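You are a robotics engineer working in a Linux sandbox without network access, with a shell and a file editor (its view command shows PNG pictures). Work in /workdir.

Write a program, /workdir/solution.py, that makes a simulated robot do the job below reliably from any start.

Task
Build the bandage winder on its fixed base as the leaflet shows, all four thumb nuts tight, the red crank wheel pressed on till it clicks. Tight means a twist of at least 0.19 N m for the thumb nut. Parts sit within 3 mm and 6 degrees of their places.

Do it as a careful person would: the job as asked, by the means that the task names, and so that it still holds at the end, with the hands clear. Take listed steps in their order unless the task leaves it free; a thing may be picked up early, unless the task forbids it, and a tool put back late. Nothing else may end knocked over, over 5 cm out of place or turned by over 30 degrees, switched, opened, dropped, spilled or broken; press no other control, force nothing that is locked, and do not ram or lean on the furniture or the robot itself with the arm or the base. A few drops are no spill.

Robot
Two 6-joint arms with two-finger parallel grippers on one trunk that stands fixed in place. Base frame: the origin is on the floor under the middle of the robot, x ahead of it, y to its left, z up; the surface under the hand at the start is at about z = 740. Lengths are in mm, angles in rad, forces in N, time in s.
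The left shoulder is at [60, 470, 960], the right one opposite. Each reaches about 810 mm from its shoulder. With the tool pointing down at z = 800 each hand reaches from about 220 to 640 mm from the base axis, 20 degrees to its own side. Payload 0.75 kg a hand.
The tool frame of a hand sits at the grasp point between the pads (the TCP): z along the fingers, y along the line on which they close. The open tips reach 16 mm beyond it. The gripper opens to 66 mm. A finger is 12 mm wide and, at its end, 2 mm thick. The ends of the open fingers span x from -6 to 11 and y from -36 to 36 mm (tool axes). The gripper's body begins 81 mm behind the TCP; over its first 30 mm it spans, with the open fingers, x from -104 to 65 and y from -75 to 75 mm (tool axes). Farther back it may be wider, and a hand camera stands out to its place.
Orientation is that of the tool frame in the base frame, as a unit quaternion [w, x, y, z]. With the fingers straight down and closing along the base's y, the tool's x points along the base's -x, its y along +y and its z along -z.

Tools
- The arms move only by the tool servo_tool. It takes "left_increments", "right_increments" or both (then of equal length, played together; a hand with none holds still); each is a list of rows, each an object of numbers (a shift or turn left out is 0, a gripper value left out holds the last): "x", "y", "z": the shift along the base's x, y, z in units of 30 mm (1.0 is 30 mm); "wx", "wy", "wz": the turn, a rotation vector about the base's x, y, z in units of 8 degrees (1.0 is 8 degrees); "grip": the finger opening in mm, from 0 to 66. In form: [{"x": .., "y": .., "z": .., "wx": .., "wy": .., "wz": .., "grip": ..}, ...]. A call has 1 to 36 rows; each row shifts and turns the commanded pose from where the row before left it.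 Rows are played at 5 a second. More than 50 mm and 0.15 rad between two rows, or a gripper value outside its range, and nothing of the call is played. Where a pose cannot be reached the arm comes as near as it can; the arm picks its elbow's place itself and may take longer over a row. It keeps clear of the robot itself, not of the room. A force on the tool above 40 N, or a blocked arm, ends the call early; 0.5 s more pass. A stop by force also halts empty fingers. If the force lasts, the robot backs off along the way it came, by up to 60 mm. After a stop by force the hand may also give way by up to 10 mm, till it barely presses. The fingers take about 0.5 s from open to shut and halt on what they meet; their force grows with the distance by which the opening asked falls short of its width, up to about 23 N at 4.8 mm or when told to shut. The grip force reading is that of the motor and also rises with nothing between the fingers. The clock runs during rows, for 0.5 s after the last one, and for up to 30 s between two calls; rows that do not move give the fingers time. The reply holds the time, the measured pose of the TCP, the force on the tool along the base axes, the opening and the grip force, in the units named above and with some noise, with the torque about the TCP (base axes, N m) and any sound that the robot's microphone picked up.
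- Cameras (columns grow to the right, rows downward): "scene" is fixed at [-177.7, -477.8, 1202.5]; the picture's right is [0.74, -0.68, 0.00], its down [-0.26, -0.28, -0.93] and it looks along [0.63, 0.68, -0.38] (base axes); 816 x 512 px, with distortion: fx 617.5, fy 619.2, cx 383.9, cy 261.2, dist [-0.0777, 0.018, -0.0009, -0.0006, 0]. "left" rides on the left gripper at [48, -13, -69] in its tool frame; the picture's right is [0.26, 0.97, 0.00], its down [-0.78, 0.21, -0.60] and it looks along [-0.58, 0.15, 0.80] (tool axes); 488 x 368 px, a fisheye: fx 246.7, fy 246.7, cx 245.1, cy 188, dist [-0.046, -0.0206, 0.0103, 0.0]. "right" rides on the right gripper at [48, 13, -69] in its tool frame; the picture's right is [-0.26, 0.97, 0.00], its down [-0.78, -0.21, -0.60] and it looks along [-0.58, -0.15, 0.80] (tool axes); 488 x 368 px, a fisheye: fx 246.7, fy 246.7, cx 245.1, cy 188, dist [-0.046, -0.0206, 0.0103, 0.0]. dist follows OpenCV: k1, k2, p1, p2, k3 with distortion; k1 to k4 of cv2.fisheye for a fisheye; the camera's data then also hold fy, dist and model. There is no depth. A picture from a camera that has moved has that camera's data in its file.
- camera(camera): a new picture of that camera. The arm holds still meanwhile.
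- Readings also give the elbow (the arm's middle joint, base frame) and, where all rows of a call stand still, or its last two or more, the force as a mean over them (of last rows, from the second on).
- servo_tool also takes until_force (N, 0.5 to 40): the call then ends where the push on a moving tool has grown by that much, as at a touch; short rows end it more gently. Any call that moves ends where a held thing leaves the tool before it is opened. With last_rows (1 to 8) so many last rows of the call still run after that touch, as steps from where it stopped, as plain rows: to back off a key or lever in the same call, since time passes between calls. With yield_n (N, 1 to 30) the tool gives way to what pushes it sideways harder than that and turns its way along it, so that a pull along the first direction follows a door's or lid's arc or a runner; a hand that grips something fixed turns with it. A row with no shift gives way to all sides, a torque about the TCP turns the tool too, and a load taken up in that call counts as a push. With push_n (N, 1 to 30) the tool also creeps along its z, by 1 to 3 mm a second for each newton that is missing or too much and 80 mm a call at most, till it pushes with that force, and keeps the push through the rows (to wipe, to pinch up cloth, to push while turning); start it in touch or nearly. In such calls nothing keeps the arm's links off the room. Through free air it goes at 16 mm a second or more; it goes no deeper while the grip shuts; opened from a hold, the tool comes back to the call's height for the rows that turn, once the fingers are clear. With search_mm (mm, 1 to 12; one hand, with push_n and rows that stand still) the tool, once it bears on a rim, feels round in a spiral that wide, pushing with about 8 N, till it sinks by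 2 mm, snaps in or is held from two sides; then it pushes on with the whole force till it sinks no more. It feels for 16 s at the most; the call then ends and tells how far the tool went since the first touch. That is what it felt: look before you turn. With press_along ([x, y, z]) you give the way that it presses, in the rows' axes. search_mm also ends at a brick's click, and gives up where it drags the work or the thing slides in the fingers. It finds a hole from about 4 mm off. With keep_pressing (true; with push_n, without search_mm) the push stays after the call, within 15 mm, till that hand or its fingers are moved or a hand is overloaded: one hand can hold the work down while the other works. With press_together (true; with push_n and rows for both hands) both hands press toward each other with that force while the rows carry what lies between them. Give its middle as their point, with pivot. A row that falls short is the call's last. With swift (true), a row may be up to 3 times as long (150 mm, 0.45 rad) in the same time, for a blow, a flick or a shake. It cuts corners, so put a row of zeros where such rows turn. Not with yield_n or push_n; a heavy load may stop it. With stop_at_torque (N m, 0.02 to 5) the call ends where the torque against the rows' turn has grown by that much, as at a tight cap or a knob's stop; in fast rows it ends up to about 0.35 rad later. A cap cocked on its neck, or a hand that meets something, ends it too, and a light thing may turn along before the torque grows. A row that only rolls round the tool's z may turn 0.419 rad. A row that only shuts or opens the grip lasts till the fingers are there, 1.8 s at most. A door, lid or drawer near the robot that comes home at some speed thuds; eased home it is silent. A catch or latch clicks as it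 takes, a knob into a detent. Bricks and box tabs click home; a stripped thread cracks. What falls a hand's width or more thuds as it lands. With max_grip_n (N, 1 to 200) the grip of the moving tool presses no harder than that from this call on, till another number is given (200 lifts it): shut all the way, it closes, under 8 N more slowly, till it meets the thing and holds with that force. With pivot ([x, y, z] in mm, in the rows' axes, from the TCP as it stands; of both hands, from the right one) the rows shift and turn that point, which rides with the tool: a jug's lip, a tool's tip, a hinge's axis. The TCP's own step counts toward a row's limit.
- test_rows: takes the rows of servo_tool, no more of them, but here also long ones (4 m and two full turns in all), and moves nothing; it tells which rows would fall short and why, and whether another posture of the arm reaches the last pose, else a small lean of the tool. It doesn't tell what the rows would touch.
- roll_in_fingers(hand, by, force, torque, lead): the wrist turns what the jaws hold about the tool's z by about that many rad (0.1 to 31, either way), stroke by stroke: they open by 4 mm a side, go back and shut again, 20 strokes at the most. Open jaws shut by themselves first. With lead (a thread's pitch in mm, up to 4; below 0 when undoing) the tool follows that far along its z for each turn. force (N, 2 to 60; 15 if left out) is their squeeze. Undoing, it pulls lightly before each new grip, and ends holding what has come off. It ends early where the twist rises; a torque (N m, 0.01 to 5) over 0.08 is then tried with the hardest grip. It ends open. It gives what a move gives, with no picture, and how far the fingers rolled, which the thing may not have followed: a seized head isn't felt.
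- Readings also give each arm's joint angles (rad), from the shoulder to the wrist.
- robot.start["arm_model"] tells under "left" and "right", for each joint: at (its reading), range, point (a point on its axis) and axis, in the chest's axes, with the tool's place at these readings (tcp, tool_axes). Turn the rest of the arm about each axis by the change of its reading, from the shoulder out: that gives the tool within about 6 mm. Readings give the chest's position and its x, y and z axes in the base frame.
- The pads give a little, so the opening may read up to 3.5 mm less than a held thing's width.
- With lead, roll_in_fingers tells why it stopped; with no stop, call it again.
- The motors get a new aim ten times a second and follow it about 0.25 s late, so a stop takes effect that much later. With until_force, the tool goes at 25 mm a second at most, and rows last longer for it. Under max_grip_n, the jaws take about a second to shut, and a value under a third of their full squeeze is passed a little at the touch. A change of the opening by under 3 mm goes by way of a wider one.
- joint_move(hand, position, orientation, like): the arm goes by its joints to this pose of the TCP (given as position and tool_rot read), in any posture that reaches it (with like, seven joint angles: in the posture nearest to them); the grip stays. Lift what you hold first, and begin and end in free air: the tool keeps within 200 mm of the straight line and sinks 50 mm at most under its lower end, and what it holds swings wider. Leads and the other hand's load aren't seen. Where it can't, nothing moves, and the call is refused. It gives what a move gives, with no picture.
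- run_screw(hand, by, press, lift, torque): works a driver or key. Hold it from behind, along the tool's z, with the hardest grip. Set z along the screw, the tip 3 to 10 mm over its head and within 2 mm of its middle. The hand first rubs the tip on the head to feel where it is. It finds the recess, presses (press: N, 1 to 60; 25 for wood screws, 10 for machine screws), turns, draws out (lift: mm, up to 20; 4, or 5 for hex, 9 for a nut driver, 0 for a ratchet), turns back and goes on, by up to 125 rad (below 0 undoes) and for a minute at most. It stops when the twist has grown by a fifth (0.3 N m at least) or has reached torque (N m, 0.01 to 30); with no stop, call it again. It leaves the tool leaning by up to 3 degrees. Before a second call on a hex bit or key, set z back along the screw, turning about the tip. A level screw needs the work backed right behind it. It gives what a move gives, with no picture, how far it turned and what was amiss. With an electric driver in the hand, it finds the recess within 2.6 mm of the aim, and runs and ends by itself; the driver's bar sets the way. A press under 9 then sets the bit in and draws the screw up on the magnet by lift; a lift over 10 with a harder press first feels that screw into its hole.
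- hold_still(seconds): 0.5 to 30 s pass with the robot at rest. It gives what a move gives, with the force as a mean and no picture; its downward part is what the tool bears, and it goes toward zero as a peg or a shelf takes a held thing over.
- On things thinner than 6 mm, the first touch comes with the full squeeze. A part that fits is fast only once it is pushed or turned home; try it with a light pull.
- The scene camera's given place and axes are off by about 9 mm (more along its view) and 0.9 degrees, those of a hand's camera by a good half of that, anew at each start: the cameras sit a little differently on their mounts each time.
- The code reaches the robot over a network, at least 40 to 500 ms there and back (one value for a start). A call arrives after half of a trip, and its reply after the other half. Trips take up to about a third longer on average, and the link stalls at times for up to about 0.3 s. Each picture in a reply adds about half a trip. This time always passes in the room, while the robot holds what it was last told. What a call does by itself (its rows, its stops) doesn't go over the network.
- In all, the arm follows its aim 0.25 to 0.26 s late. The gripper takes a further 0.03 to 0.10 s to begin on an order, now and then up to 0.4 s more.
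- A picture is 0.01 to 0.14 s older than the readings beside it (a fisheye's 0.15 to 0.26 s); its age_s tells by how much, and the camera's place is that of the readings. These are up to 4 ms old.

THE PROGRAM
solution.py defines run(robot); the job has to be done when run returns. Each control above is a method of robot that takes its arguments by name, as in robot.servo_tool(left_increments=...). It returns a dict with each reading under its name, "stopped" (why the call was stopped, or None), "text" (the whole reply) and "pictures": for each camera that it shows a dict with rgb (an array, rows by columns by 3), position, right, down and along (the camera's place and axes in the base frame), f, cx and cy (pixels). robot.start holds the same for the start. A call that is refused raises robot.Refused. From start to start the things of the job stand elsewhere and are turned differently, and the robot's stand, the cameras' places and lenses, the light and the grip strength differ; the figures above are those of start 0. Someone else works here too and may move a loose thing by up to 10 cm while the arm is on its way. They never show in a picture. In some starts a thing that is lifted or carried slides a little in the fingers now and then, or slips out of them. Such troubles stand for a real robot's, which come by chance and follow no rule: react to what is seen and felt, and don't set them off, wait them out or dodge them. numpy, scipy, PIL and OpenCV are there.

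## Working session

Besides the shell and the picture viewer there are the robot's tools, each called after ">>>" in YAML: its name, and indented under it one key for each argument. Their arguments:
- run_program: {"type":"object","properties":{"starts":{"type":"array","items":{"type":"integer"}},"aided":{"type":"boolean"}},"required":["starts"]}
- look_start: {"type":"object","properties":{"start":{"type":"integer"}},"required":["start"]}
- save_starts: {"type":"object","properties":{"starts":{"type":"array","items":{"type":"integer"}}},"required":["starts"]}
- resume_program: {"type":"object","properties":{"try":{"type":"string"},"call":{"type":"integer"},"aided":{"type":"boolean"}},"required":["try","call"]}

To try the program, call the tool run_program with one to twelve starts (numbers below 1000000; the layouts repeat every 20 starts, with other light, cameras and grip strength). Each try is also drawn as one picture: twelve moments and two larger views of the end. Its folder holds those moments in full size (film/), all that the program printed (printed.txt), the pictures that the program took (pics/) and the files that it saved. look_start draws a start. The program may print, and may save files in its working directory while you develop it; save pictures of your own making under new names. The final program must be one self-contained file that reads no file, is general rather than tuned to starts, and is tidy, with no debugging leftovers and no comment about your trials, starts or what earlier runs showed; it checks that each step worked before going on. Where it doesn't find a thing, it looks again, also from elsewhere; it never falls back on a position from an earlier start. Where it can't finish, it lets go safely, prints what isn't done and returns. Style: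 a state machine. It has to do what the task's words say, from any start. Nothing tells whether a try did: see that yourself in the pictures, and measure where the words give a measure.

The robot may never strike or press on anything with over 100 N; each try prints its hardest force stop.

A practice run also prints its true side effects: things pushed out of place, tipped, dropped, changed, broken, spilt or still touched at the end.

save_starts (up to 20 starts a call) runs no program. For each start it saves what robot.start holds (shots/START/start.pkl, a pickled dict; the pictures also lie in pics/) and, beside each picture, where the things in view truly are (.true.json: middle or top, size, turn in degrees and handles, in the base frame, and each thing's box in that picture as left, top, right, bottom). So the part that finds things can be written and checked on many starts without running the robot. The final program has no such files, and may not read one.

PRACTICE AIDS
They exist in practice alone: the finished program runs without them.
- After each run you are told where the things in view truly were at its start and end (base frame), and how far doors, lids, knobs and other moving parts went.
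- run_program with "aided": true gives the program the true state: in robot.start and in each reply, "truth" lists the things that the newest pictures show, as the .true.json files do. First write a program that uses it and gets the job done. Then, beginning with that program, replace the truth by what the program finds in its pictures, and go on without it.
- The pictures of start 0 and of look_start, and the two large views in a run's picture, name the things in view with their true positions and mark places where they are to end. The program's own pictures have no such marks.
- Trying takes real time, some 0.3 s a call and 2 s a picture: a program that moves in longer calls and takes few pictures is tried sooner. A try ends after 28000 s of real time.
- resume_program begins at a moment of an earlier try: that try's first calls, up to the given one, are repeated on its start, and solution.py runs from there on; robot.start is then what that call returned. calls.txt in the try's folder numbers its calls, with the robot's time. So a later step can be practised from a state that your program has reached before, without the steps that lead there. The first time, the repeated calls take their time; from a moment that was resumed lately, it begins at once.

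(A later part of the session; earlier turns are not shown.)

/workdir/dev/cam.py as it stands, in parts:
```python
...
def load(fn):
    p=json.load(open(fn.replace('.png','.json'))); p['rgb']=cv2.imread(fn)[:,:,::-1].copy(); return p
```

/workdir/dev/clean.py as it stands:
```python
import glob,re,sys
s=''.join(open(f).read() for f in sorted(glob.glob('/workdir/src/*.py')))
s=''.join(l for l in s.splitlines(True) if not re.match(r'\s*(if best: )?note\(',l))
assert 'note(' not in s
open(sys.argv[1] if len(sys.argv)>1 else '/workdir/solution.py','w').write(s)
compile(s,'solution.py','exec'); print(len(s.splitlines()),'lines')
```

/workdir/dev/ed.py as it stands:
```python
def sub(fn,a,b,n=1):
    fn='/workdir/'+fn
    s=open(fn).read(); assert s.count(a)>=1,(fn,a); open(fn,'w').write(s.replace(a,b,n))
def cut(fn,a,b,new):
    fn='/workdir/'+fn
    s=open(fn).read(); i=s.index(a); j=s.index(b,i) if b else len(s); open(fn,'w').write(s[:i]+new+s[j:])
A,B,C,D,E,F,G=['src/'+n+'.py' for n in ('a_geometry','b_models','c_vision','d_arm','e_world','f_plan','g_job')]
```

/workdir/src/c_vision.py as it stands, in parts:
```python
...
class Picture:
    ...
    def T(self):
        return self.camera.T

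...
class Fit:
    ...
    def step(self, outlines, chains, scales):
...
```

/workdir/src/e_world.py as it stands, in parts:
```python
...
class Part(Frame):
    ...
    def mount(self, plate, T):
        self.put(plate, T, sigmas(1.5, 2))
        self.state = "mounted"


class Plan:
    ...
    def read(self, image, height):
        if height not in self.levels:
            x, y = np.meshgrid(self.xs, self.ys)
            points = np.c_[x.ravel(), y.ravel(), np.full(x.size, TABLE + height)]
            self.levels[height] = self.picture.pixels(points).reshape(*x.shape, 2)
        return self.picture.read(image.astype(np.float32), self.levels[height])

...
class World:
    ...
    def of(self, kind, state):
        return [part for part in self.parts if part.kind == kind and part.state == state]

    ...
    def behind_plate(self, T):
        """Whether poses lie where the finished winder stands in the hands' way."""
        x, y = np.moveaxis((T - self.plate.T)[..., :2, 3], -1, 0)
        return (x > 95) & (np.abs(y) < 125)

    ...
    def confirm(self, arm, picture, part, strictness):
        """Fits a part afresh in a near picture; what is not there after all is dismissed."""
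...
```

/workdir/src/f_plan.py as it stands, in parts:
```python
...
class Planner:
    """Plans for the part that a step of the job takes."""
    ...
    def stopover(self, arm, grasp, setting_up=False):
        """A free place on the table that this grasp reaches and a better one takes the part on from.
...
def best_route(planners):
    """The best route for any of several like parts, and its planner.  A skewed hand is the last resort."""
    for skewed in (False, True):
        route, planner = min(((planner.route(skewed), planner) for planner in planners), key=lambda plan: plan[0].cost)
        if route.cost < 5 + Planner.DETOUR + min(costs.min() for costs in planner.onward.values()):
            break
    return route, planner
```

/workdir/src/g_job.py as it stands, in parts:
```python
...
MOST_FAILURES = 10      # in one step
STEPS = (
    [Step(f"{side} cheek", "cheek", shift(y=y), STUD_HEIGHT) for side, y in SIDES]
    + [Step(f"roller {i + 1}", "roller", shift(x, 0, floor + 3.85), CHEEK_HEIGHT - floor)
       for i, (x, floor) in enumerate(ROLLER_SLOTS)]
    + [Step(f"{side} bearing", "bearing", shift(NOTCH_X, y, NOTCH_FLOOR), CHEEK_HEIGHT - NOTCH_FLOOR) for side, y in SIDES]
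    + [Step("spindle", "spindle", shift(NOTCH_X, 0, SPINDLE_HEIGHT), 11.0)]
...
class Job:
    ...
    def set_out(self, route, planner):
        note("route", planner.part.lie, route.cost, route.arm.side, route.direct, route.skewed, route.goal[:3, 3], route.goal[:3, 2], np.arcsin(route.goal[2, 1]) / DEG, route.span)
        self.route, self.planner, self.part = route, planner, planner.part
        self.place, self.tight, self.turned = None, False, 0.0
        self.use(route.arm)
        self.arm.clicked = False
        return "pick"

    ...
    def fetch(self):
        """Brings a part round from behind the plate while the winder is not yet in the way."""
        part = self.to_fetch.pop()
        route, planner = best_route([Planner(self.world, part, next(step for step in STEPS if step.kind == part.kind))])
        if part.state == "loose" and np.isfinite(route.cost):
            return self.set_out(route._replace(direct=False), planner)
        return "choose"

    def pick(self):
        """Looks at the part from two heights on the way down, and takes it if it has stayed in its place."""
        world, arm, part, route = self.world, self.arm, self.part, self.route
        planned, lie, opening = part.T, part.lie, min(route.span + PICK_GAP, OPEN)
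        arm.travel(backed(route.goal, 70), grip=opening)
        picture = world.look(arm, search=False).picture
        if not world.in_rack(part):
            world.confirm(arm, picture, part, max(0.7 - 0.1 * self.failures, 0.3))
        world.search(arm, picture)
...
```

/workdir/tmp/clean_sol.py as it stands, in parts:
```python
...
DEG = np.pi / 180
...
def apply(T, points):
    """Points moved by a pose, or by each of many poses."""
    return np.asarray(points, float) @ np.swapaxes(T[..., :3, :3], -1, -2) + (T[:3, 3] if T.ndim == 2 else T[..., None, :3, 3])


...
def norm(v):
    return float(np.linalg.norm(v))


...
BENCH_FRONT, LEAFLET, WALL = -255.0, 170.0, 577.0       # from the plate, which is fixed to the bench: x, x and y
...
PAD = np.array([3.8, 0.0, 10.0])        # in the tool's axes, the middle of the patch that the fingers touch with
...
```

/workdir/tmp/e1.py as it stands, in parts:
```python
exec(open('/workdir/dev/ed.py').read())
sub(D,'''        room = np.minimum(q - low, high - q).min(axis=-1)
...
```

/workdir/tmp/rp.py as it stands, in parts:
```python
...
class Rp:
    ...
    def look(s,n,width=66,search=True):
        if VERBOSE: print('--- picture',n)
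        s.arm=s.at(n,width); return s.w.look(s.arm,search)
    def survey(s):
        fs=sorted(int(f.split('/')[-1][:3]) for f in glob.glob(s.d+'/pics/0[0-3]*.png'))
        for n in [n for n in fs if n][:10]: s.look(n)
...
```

```bash
cd /workdir && python - <<'E'
exec(open('/workdir/dev/ed.py').read())
cut(G,'        part = self.to_fetch.pop()','    def pick(self):','''        world, part = self.world, self.to_fetch.pop()
        if part.state == "loose" and world.behind_plate(part.T) and self.failures < MOST_FAILURES / 2:
            route, planner = best_route([Planner(world, part, next(step for step in STEPS if step.kind == part.kind))])
            if np.isfinite(route.cost):
                self.to_fetch.append(part)      # till it is seen to lie elsewhere
                return self.set_out(route._replace(direct=False), planner)
        return "choose"

''')
E
cat > tmp/r68b.py <<'E'
exec(open('/workdir/tmp/rp.py').read())
r=Rp(68); r.survey(); w=r.w; w.left.wall=w.plate.T[1,3]+WALL
part=min(w.of('bar','loose'),key=lambda p:norm(p.T[:2,3]-(687,126)))
def plan():
    ro,pl=best_route([Planner(w,part,STEPS[9])]); print('route',ro.cost,ro.arm.side,ro.direct,ro.skewed,ro.goal[:3,3],ro.goal[:3,2],ro.span,apply(ro.grasp,PAD),w.behind_plate(part.T))
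    c,spot,t=pl.stopover(ro.arm,ro.grasp); print(c,spot[:3,3],w.behind_plate(spot))
plan()
r.look(34,50); r.look(36,50); part.state='unseen'; w.upset.add('bar')
r.look(49,40); plan()
for s in STEPS[:9]:
    p=[p for p in w.parts if p.kind==s.kind and p.state!='mounted' and p is not part][0]; p.mount(w.plate,s.seat)
r.look(373); r.look(421); plan(); VERBOSE=True
f=r.look(415,30,False); w.confirm(r.arm,f.picture,part,0.7); print(part.state,part.T[:3,3],np.arcsin(part.T[2,:2])/DEG)
E
OMP_NUM_THREADS=1 python tmp/r68b.py
```

```text
route 8.831474634020335 left False True [673.35 195.   755.45] [ 0.41 -0.42 -0.81] 26.327172275046934 [66.   0.   9.5] True
2.3244364918563627 [ 320.  -190.   739.9] False
route 6.250639241550332 left True False [691.04 225.63 768.22] [ 0.34 -0.48 -0.81] 15.8 [20.   0.   9.5] False
2.364707691048008 [350.  410.  739.9] False
route 5.681735256607864 left True False [689.81 224.96 770.21] [ 0.37 -0.49 -0.79] 15.8 [20.   0.   9.5] False
2.7621907299924104 [350.  410.  739.9] False
--- picture 415
identify bar [('', 55, 0.87), (' on its side', -6, 0.4)] [706. 202. 753.] True
loose [705.81 202.03 752.69] [ 8.05 -0.59]
```

```bash
cd /workdir && python dev/clean.py && python tmp/unused.py solution.py && rm -rf bak/src_028 && cp -r src bak/src_028 && cp solution.py bak/solution_028.py && cat > tmp/endv.py <<'E'
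import sys,glob,json,numpy as np,cv2
rows=[]
for r in sys.argv[1:]:
    d=sorted(glob.glob('runs/*_start'+r))[-1]; fs=sorted(glob.glob(d+'/pics/*.png'),key=lambda f:int(f.split('/')[-1].split('_')[0]))
    ns=[int(f.split('/')[-1].split('_')[0]) for f in fs]; z=[json.load(open(f[:-3]+'json'))['position'][2] for f in fs]
    checks=[fs[i] for i in range(1,len(fs)) if ns[i]-ns[i-1]>14 and z[i]-z[i-1]>25 and z[i]>880]
    tiles=[]
    for f in checks[-4:]+fs[-1:]:
        im=cv2.imread(f); im=np.clip(255*(im/np.percentile(im,97))**0.8,0,255).astype(np.uint8)[:260,70:420].copy()
        cv2.putText(im,r+' '+f.split('/')[-1],(5,252),0,0.5,(0,255,255),1); tiles.append(im)
    while len(tiles)<5: tiles.append(tiles[0]*0)
    rows.append(np.hstack(tiles))
cv2.imwrite('tmp/a.png',np.vstack(rows))
E
python tmp/endv.py 62 65 66 67 69
```

```text
2144 lines
longest line 128 0
```

View /workdir/tmp/a.png

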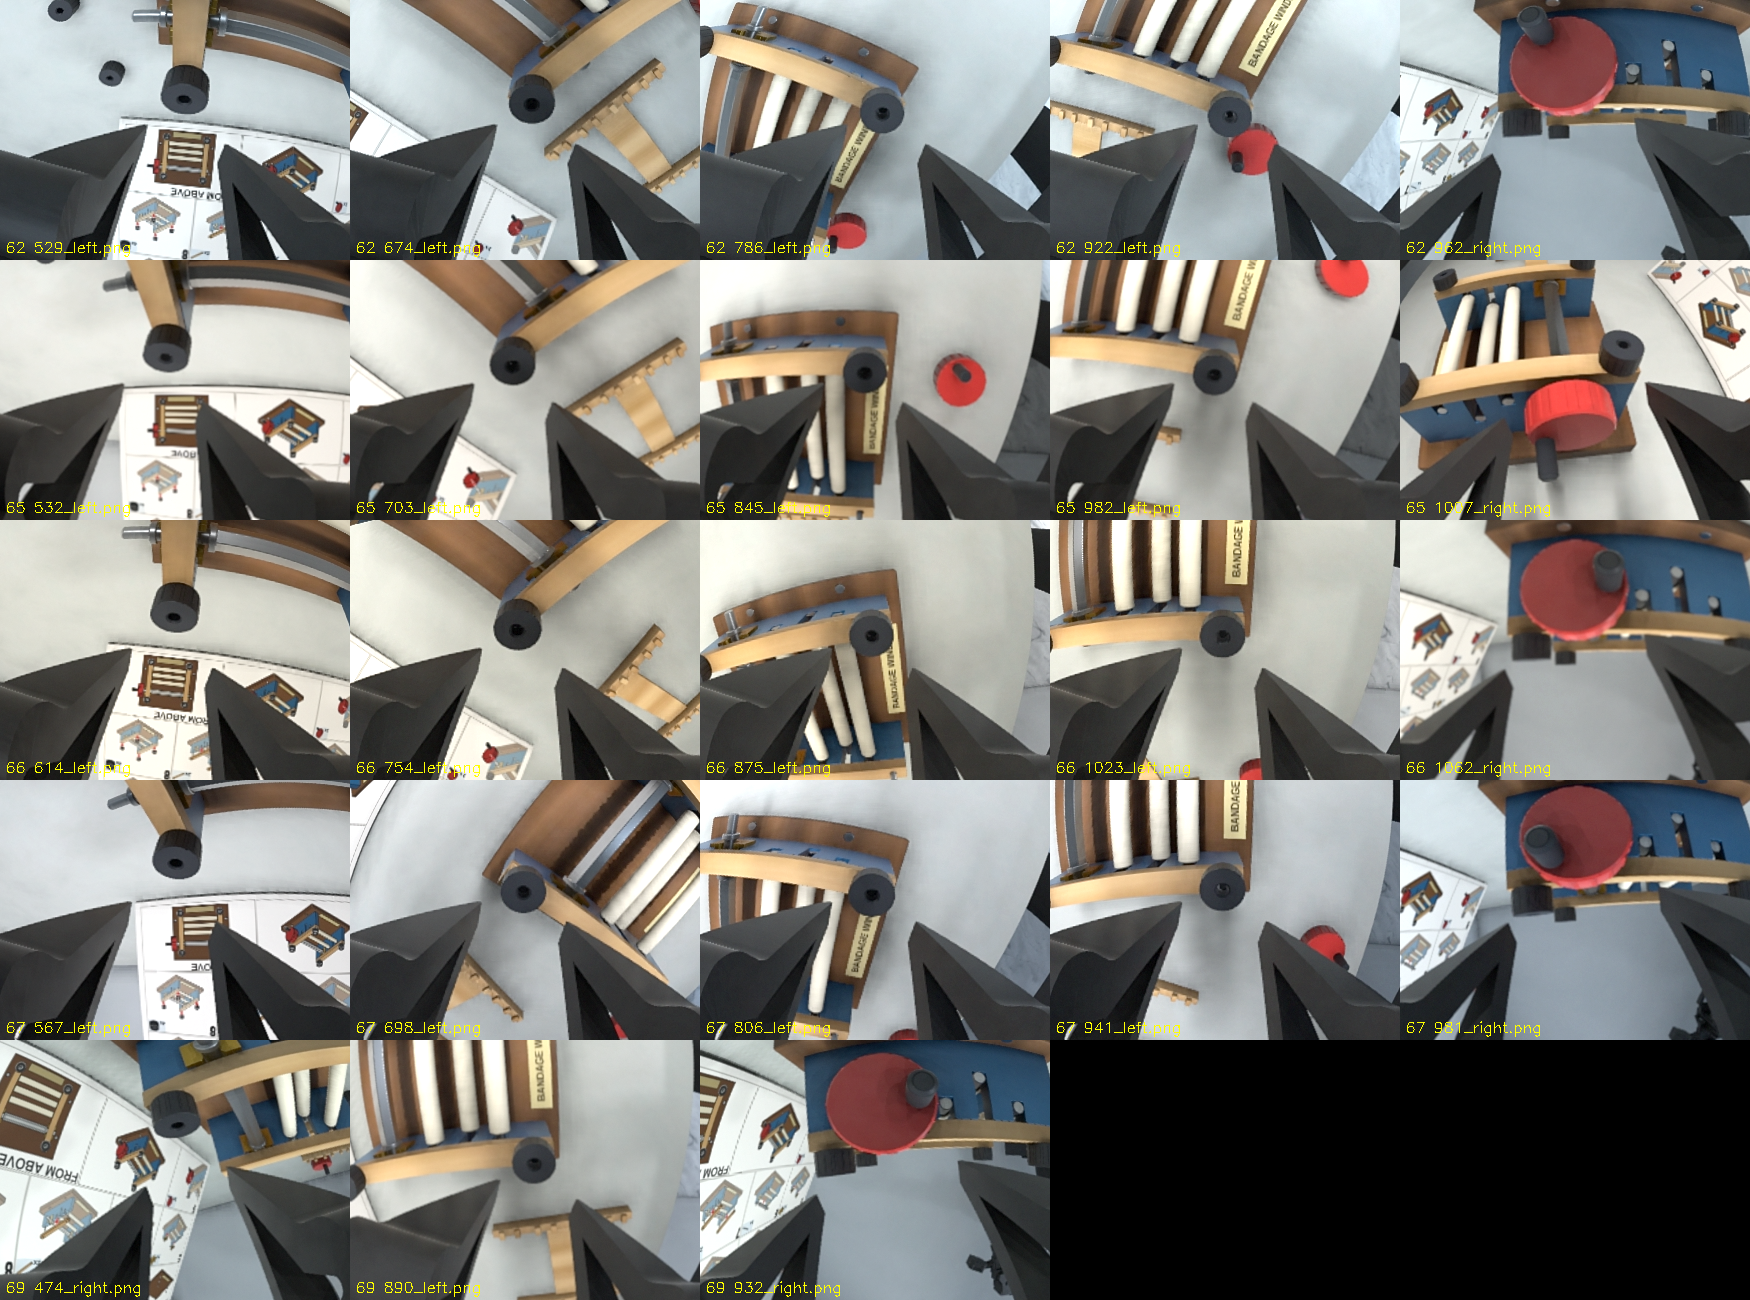

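```bash
cd /workdir && cmp solution.py bak/solution_028.py && wc -l solution.py && python -c "import ast;ast.parse(open('solution.py').read())" && ls
```

```text
2144 solution.py
__pycache__
bak
dev
pics
runs
shots
solution.py
src
src_old
start0
tmp
```

>>> run_program:
  starts: [70,71,72,73,74]

```text
start 70: the program ran to its end; ended at 1246 s after 474 calls; force stops 0; side effects: none; picture: runs/029_start70/film.png
truly, at the start (base frame, mm): winder cheek middle [552.0, -76.0, 768.0], turned -102.0 degrees; brass bearing middle [401.0, 291.0, 750.0], turned -3.0 degrees; clamp bar middle [501.0, -172.0, 746.0], turned 67.0 degrees; winder cheek middle [269.0, 58.0, 768.0], turned 33.0 degrees; brass bearing middle [372.0, 380.0, 750.0], turned -122.0 degrees; clamp bar middle [568.0, -296.0, 746.0], turned 130.0 degrees; guide roller middle [462.0, 332.0, 760.0], turned 2.0 degrees; guide roller middle [502.0, 333.0, 760.0], turned 2.0 degrees; guide roller middle [542.0, 334.0, 760.0], turned 2.0 degrees; winder spindle middle [582.0, 325.0, 761.0], turned 2.0 degrees; thumb nut middle [335.0, -200.0, 748.0], turned 148.0 degrees; thumb nut middle [317.0, 190.0, 748.0], turned 29.0 degrees; thumb nut middle [421.0, -277.0, 748.0], turned -125.0 degrees; thumb nut middle [356.0, -303.0, 748.0], turned 147.0 degrees; crank wheel middle [267.0, 360.0, 762.0], turned 112.0 degrees; notched rest middle [523.0, 334.0, 751.0], turned -88.0 degrees
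truly, at the end (base frame, mm): winder cheek middle [440.0, 0.0, 786.0], turned -90.0 degrees; brass bearing middle [477.0, 140.0, 804.0], turned 90.0 degrees; clamp bar middle [501.0, -172.0, 746.0], turned 67.0 degrees; winder cheek middle [440.0, 140.0, 786.0], turned -90.0 degrees; brass bearing middle [425.0, 353.0, 750.0], turned -121.0 degrees; clamp bar middle [568.0, -296.0, 746.0], turned 130.0 degrees; guide roller middle [440.0, 69.0, 804.0], turned 0.0 degrees; guide roller middle [392.0, 69.0, 804.0], turned 0.0 degrees; guide roller middle [416.0, 69.0, 786.0], turned 0.0 degrees; winder spindle middle [582.0, 325.0, 761.0], turned 2.0 degrees; thumb nut middle [335.0, -200.0, 748.0], turned 148.0 degrees; thumb nut middle [317.0, 190.0, 748.0], turned 29.0 degrees; thumb nut middle [421.0, -277.0, 748.0], turned -125.0 degrees; thumb nut middle [356.0, -303.0, 748.0], turned 147.0 degrees; crank wheel middle [267.0, 360.0, 762.0], turned 112.0 degrees; solution cup middle [330.0, -435.0, 758.0], turned -90.0 degrees
Trouble in pick: the bearing is not where it was.
Trouble in search: no bearing was found.
Trouble in search: no bearing was found.
Trouble in search: no bearing was found.
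Trouble in search: no bearing was found.
Trouble in search: no bearing was found.
Trouble in search: no bearing was found.
Trouble in search: no bearing was found.
Trouble in search: no bearing was found.
Trouble in search: no bearing was found.
Trouble in search: no bearing was found.
Not done: right bearing, spindle, left clamp bar, right clamp bar, far right nut, far left nut, near right nut, near left nut, crank wheel.

start 71: the program ran to its end; ended at 2145 s after 973 calls; force stops 0; side effects: none; picture: runs/029_start71/film.png
truly, at the start (base frame, mm): winder cheek middle [570.0, -16.0, 768.0], turned 83.0 degrees; brass bearing middle [287.0, 217.0, 750.0], turned -172.0 degrees; clamp bar middle [526.0, -171.0, 746.0], turned 72.0 degrees; winder cheek middle [445.0, -91.0, 768.0], turned -90.0 degrees; brass bearing middle [312.0, 96.0, 750.0], turned -11.0 degrees; clamp bar middle [354.0, -260.0, 746.0], turned 97.0 degrees; guide roller middle [467.0, 322.0, 760.0], turned 20.0 degrees; guide roller middle [504.0, 336.0, 760.0], turned 20.0 degrees; guide roller middle [542.0, 350.0, 760.0], turned 20.0 degrees; winder spindle middle [583.0, 355.0, 761.0], turned 20.0 degrees; thumb nut middle [324.0, 40.0, 748.0], turned -39.0 degrees; thumb nut middle [384.0, -180.0, 748.0], turned 23.0 degrees; thumb nut middle [544.0, -258.0, 748.0], turned -48.0 degrees; thumb nut middle [330.0, -102.0, 748.0], turned 25.0 degrees; crank wheel middle [528.0, 498.0, 762.0], turned 97.0 degrees; solution cup middle [380.0, -385.0, 758.0], turned -90.0 degrees
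truly, at the end (base frame, mm): winder cheek middle [490.0, 50.0, 786.0], turned -90.0 degrees; brass bearing middle [528.0, 49.0, 804.0], turned 90.0 degrees; clamp bar middle [490.0, 190.0, 820.0], turned -90.0 degrees; winder cheek middle [490.0, 190.0, 786.0], turned -90.0 degrees; brass bearing middle [528.0, 190.0, 804.0], turned -90.0 degrees; clamp bar middle [490.0, 50.0, 820.0], turned 90.0 degrees; guide roller middle [467.0, 119.0, 786.0], turned 0.0 degrees; guide roller middle [491.0, 119.0, 804.0], turned 0.0 degrees; guide roller middle [443.0, 119.0, 804.0], turned 0.0 degrees; winder spindle middle [527.0, 110.0, 807.0], turned 0.0 degrees; thumb nut middle [560.0, 50.0, 834.0], turned -90.0 degrees; thumb nut middle [420.0, 50.0, 834.0], turned -9.0 degrees; thumb nut middle [420.0, 190.0, 834.0], turned 27.0 degrees; thumb nut middle [560.0, 190.0, 834.0], turned 117.0 degrees; crank wheel middle [528.0, 10.0, 807.0], turned -180.0 degrees; solution cup middle [380.0, -385.0, 758.0], turned -90.0 degrees
Trouble in stop_over: the left arm stopped in row 9 (left hand): the held thing left the tool; the commanded pose is now the measured one.
The far right nut holds against 0.64 N m.
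The far left nut holds against 0.76 N m.
The near right nut holds against 0.62 N m.
The near left nut holds against 0.70 N m.
The winder is built.

start 72: the program ran to its end; ended at 2319 s after 1075 calls; force stops 1, the hardest at 40 N; side effects: none; picture: runs/029_start72/film.png
truly, at the start (base frame, mm): winder cheek middle [606.0, -78.0, 768.0], turned 103.0 degrees; brass bearing middle [373.0, 100.0, 750.0], turned 152.0 degrees; clamp bar middle [544.0, -207.0, 746.0], turned 91.0 degrees; winder cheek middle [623.0, -130.0, 768.0], turned -91.0 degrees; brass bearing middle [687.0, 153.0, 750.0], turned -6.0 degrees; clamp bar middle [642.0, -308.0, 746.0], turned -121.0 degrees; guide roller middle [469.0, 292.0, 760.0], turned -1.0 degrees; guide roller middle [509.0, 291.0, 760.0], turned -1.0 degrees; guide roller middle [549.0, 291.0, 760.0], turned -1.0 degrees; winder spindle middle [589.0, 280.0, 761.0], turned -1.0 degrees; thumb nut middle [413.0, -138.0, 748.0], turned -71.0 degrees; thumb nut middle [363.0, -250.0, 748.0], turned 48.0 degrees; thumb nut middle [464.0, -88.0, 748.0], turned 45.0 degrees; thumb nut middle [487.0, -279.0, 748.0], turned -67.0 degrees; crank wheel middle [404.0, 187.0, 762.0], turned -5.0 degrees; notched rest middle [529.0, 291.0, 751.0], turned -91.0 degrees
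truly, at the end (base frame, mm): winder cheek middle [541.0, 0.0, 786.0], turned -90.0 degrees; clamp bar middle [541.0, 140.0, 820.0], turned -90.0 degrees; winder cheek middle [541.0, 140.0, 786.0], turned -90.0 degrees; clamp bar middle [541.0, 1.0, 820.0], turned -90.0 degrees; guide roller middle [492.0, 70.0, 804.0], turned 0.0 degrees; guide roller middle [540.0, 70.0, 804.0], turned 0.0 degrees; winder spindle middle [578.0, 62.0, 807.0], turned 0.0 degrees; thumb nut middle [610.0, 140.0, 834.0], turned 154.0 degrees; thumb nut middle [470.0, 0.0, 834.0], turned 30.0 degrees; thumb nut middle [470.0, 140.0, 834.0], turned -52.0 degrees; crank wheel middle [578.0, -39.0, 807.0], turned -180.0 degrees; solution cup middle [430.0, -435.0, 758.0], turned -90.0 degrees; tank seal middle [430.0, -530.0, 747.0], turned -90.0 degrees; round face mask middle [525.0, -435.0, 767.0], turned 90.0 degrees; splash guard middle [525.0, -530.0, 756.0], turned -90.0 degrees; notched rest middle [525.0, 291.0, 751.0], turned -91.0 degrees
Trouble in pick: the nut is not where it was.
The far right nut holds against 0.62 N m.
The far left nut holds against 0.71 N m.
Trouble in insert: the right arm stopped in row 6 (right hand): the force on the tool passed its limit at 40 N (the readings are from after the stop); the commanded pose is now the measured one.
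The near right nut holds against 0.60 N m.
The near left nut holds against 0.69 N m.
The winder is built.

start 73: the program ran to its end; ended at 2137 s after 932 calls; force stops 0; side effects: none; picture: runs/029_start73/film.png
truly, at the start (base frame, mm): winder cheek middle [523.0, -47.0, 768.0], turned -79.0 degrees; brass bearing middle [323.0, 409.0, 750.0], turned -12.0 degrees; clamp bar middle [538.0, -123.0, 746.0], turned 88.0 degrees; winder cheek middle [360.0, -235.0, 768.0], turned 17.0 degrees; brass bearing middle [312.0, 14.0, 750.0], turned 60.0 degrees; clamp bar middle [534.0, -246.0, 746.0], turned 9.0 degrees; guide roller middle [524.0, 353.0, 760.0], turned -1.0 degrees; guide roller middle [564.0, 353.0, 760.0], turned -1.0 degrees; guide roller middle [604.0, 352.0, 760.0], turned -1.0 degrees; winder spindle middle [644.0, 341.0, 761.0], turned -1.0 degrees; thumb nut middle [628.0, 80.0, 748.0], turned 54.0 degrees; thumb nut middle [286.0, 129.0, 748.0], turned 55.0 degrees; thumb nut middle [301.0, -67.0, 748.0], turned 137.0 degrees; thumb nut middle [464.0, -291.0, 748.0], turned -59.0 degrees; crank wheel middle [369.0, 295.0, 762.0], turned -58.0 degrees
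truly, at the end (base frame, mm): winder cheek middle [490.0, 49.0, 786.0], turned -90.0 degrees; brass bearing middle [527.0, 49.0, 804.0], turned 90.0 degrees; clamp bar middle [490.0, 49.0, 820.0], turned 90.0 degrees; winder cheek middle [490.0, 190.0, 786.0], turned -90.0 degrees; brass bearing middle [527.0, 190.0, 804.0], turned 90.0 degrees; clamp bar middle [491.0, 190.0, 820.0], turned 90.0 degrees; guide roller middle [466.0, 119.0, 786.0], turned 0.0 degrees; guide roller middle [442.0, 119.0, 804.0], turned 180.0 degrees; guide roller middle [490.0, 121.0, 804.0], turned -180.0 degrees; winder spindle middle [528.0, 111.0, 807.0], turned -180.0 degrees; thumb nut middle [560.0, 190.0, 834.0], turned 3.0 degrees; thumb nut middle [560.0, 50.0, 834.0], turned 179.0 degrees; thumb nut middle [420.0, 50.0, 834.0], turned -116.0 degrees; thumb nut middle [420.0, 190.0, 834.0], turned -90.0 degrees; crank wheel middle [528.0, 11.0, 807.0], turned -180.0 degrees; solution cup middle [380.0, -385.0, 758.0], turned -90.0 degrees
The far right nut holds against 0.68 N m.
The far left nut holds against 0.53 N m.
The near right nut holds against 0.55 N m.
The near left nut holds against 0.58 N m.
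The winder is built.

start 74: the program ran to its end; ended at 2464 s after 1003 calls; force stops 0; side effects: none; picture: runs/029_start74/film.png
truly, at the start (base frame, mm): winder cheek middle [472.0, -32.0, 768.0], turned 118.0 degrees; brass bearing middle [399.0, 532.0, 750.0], turned 103.0 degrees; clamp bar middle [659.0, -92.0, 746.0], turned 44.0 degrees; winder cheek middle [490.0, -103.0, 768.0], turned -88.0 degrees; brass bearing middle [620.0, 398.0, 750.0], turned -49.0 degrees; clamp bar middle [644.0, -262.0, 746.0], turned 14.0 degrees; guide roller middle [423.0, 390.0, 760.0], turned 6.0 degrees; guide roller middle [463.0, 394.0, 760.0], turned 6.0 degrees; guide roller middle [502.0, 398.0, 760.0], turned 6.0 degrees; winder spindle middle [543.0, 392.0, 761.0], turned 6.0 degrees; thumb nut middle [342.0, 148.0, 748.0], turned 142.0 degrees; thumb nut middle [357.0, -140.0, 748.0], turned -2.0 degrees; thumb nut middle [399.0, -245.0, 748.0], turned -40.0 degrees; thumb nut middle [327.0, 19.0, 748.0], turned 171.0 degrees; crank wheel middle [323.0, 262.0, 762.0], turned -81.0 degrees; notched rest middle [483.0, 396.0, 751.0], turned -84.0 degrees
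truly, at the end (base frame, mm): winder cheek middle [490.0, 50.0, 786.0], turned -90.0 degrees; brass bearing middle [527.0, 191.0, 804.0], turned -90.0 degrees; clamp bar middle [490.0, 50.0, 820.0], turned 90.0 degrees; winder cheek middle [490.0, 190.0, 786.0], turned -90.0 degrees; brass bearing middle [528.0, 50.0, 804.0], turned -90.0 degrees; clamp bar middle [491.0, 189.0, 820.0], turned -90.0 degrees; guide roller middle [491.0, 120.0, 804.0], turned 0.0 degrees; guide roller middle [443.0, 119.0, 804.0], turned 0.0 degrees; guide roller middle [467.0, 120.0, 786.0], turned 0.0 degrees; winder spindle middle [528.0, 111.0, 807.0], turned 0.0 degrees; thumb nut middle [560.0, 50.0, 834.0], turned 124.0 degrees; thumb nut middle [420.0, 50.0, 834.0], turned -32.0 degrees; thumb nut middle [420.0, 190.0, 834.0], turned 2.0 degrees; thumb nut middle [560.0, 190.0, 834.0], turned 178.0 degrees; crank wheel middle [528.0, 11.0, 807.0], turned -180.0 degrees; solution cup middle [380.0, -385.0, 758.0], turned -90.0 degrees
Trouble in pick: the bar is not where it was.
Trouble in pick: the bar is not where it was.
Trouble in pick: the bar is not where it was.
Trouble in search: no bar was found.
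The far right nut holds against 0.53 N m.
The far left nut holds against 0.59 N m.
The near right nut holds against 0.55 N m.
The near left nut holds against 0.56 N m.
The winder is built.
```

```bash
cd /workdir && cat tmp/pl.py tmp/pv.py tmp/rp.py tmp/r68.py; ls runs/029_start70; ls runs/029_start70/pics | wc -l
```

```text
import sys,glob,json
d=glob.glob('runs/*_start'+sys.argv[1])[-1]; a,b=map(int,sys.argv[2:4])
fs=sorted(glob.glob(d+'/pics/*.json'),key=lambda f:int(f.split('/')[-1].split('_')[0]))
for f in fs:
    n=int(f.split('/')[-1].split('_')[0])
    if a<=n<=b and 'true' not in f: j=json.load(open(f)); print(f.split('/')[-1][:-5],[round(x) for x in j['position']],[round(x,2) for x in j['along']])
import sys,glob,numpy as np,cv2
d=glob.glob('runs/*_start'+sys.argv[1])[-1]; tiles=[]; cols=3; sc=1
for n in sys.argv[2:]:
    if '=' in n: exec(n); continue
    f=glob.glob(d+'/pics/%03d_*.png'%int(n))[0]; im=cv2.imread(f); im=np.clip(im*(200/np.percentile(im,90)),0,255).astype(np.uint8)
    im=cv2.resize(im,None,fx=sc,fy=sc); cv2.putText(im,f.split('/')[-1],(5,15),0,0.5,(0,255,255),1); tiles.append(im)
while len(tiles)%cols: tiles.append(tiles[0]*0)
cv2.imwrite('tmp/a.png',np.vstack([np.hstack(tiles[i:i+cols]) for i in range(0,len(tiles),cols)]))
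import sys,glob,json,pickle,os
from PIL import Image
_LIVE=False; VERBOSE=False
exec(''.join(open(f).read() for f in sorted(glob.glob(os.environ.get('SRC','/workdir/src')+'/*.py')))+open('/workdir/dev/harness.py').read())
class Rp:
    Refused=KeyError
    def __init__(s,n):
        s.d=sorted(glob.glob(f'/workdir/runs/*_start{n}'))[0]; s.start=pickle.load(open(f'/workdir/shots/{n}/start.pkl','rb')); s.given={}
        s.job=Job(s); s.w=s.job.world
        for a in s.w.arms: s.given[a.side]=inv(a.reading)@s.cam(s.start['pictures'][a.side])
    def cam(s,j): return pose(j['position'],Rotation.from_matrix(np.array([j['right'],j['down'],j['along']]).T).as_matrix())
    def at(s,n,width=66):
        f=glob.glob(s.d+'/pics/%03d_*.png'%n)[0]; side=f.split('_')[-1][:-4]; j=json.load(open(f[:-3]+'json')); j['rgb']=np.array(Image.open(f).convert('RGB'))
        T=s.cam(j)@inv(s.given[side]); x,y,z,w=Rotation.from_matrix(T[:3,:3]).as_quat(); arm=getattr(s.w,side)
        arm.read({side+'_position':T[:3,3],side+'_tool_rot':[w,x,y,z],side+'_gripper_width':width,side+'_ft_torque':[0,0,0]})
        o=s.w.left if side=='right' else s.w.right; o.links.q=o.joints(PARKED[o.side]); s.w.belief.set(s.w.belief.x)
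        s.pic={side:j}; Logged.count=n; return arm
    def camera(s,camera): return {'pictures':s.pic}
    def look(s,n,width=66,search=True):
        if VERBOSE: print('--- picture',n)
        s.arm=s.at(n,width); return s.w.look(s.arm,search)
    def survey(s):
        fs=sorted(int(f.split('/')[-1][:3]) for f in glob.glob(s.d+'/pics/0[0-3]*.png'))
        for n in [n for n in fs if n][:10]: s.look(n)
def overlay(fit,bodies=None,sc=2):
    im=cv2.resize(np.clip(fit.picture.rgb[...,::-1]*180,0,255).astype(np.uint8),None,fx=sc,fy=sc)
    for b,o in fit.outlines.items():
        if bodies is None or b in bodies:
            px=fit.picture.project(apply(inv(fit.picture.T)@b.T,o.points))
            for p,h in zip(px,o.hits): cv2.circle(im,tuple(np.rint((p+.5)*sc).astype(int).tolist()),1,(0,255,0) if h else (0,0,255),-1)
    return im
exec(open('/workdir/tmp/rp.py').read())
r=Rp(68); r.survey(); w=r.w
part=min(w.of('bar','loose'),key=lambda p:norm(p.T[:2,3]-(687,126)))
r.look(34,50); r.look(36,50); part.state='unseen'; w.upset.add('bar')
VERBOSE=True
def show(): print('   =>',part.state,part.lie,part.T[:3,3],round(heading(part.T)),'tilt',np.arcsin(part.T[2,:2])/DEG)
r.look(49,40); show()
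VERBOSE=False
for s in STEPS[:9]:
    p=[p for p in w.parts if p.kind==s.kind and p.state!='mounted' and p is not part][0]; p.mount(w.plate,s.seat)
VERBOSE=True; ims=[]
for n in (373,375,377,380,382,412,415,418,421,424,426,428,459,462,464):
    part.state='unseen'; t=_time.time(); f=r.look(n,{415:30,418:36}.get(n,66)); show(); print('   took',round(_time.time()-t,1))
    if n in (373,421,426):
        pl=Plan(f.picture); free=f.picture.valid&~f.picture.cover([b for b in w.hiding(r.arm) if b is not part],1)
        print('   cands',[(T[:2,3],heading(T)) for s in SIGNS if s.lie=='bar' for T in pl.candidates(s,free)])
calls.txt
film
film.png
pics
printed.txt
solution.py
398
```

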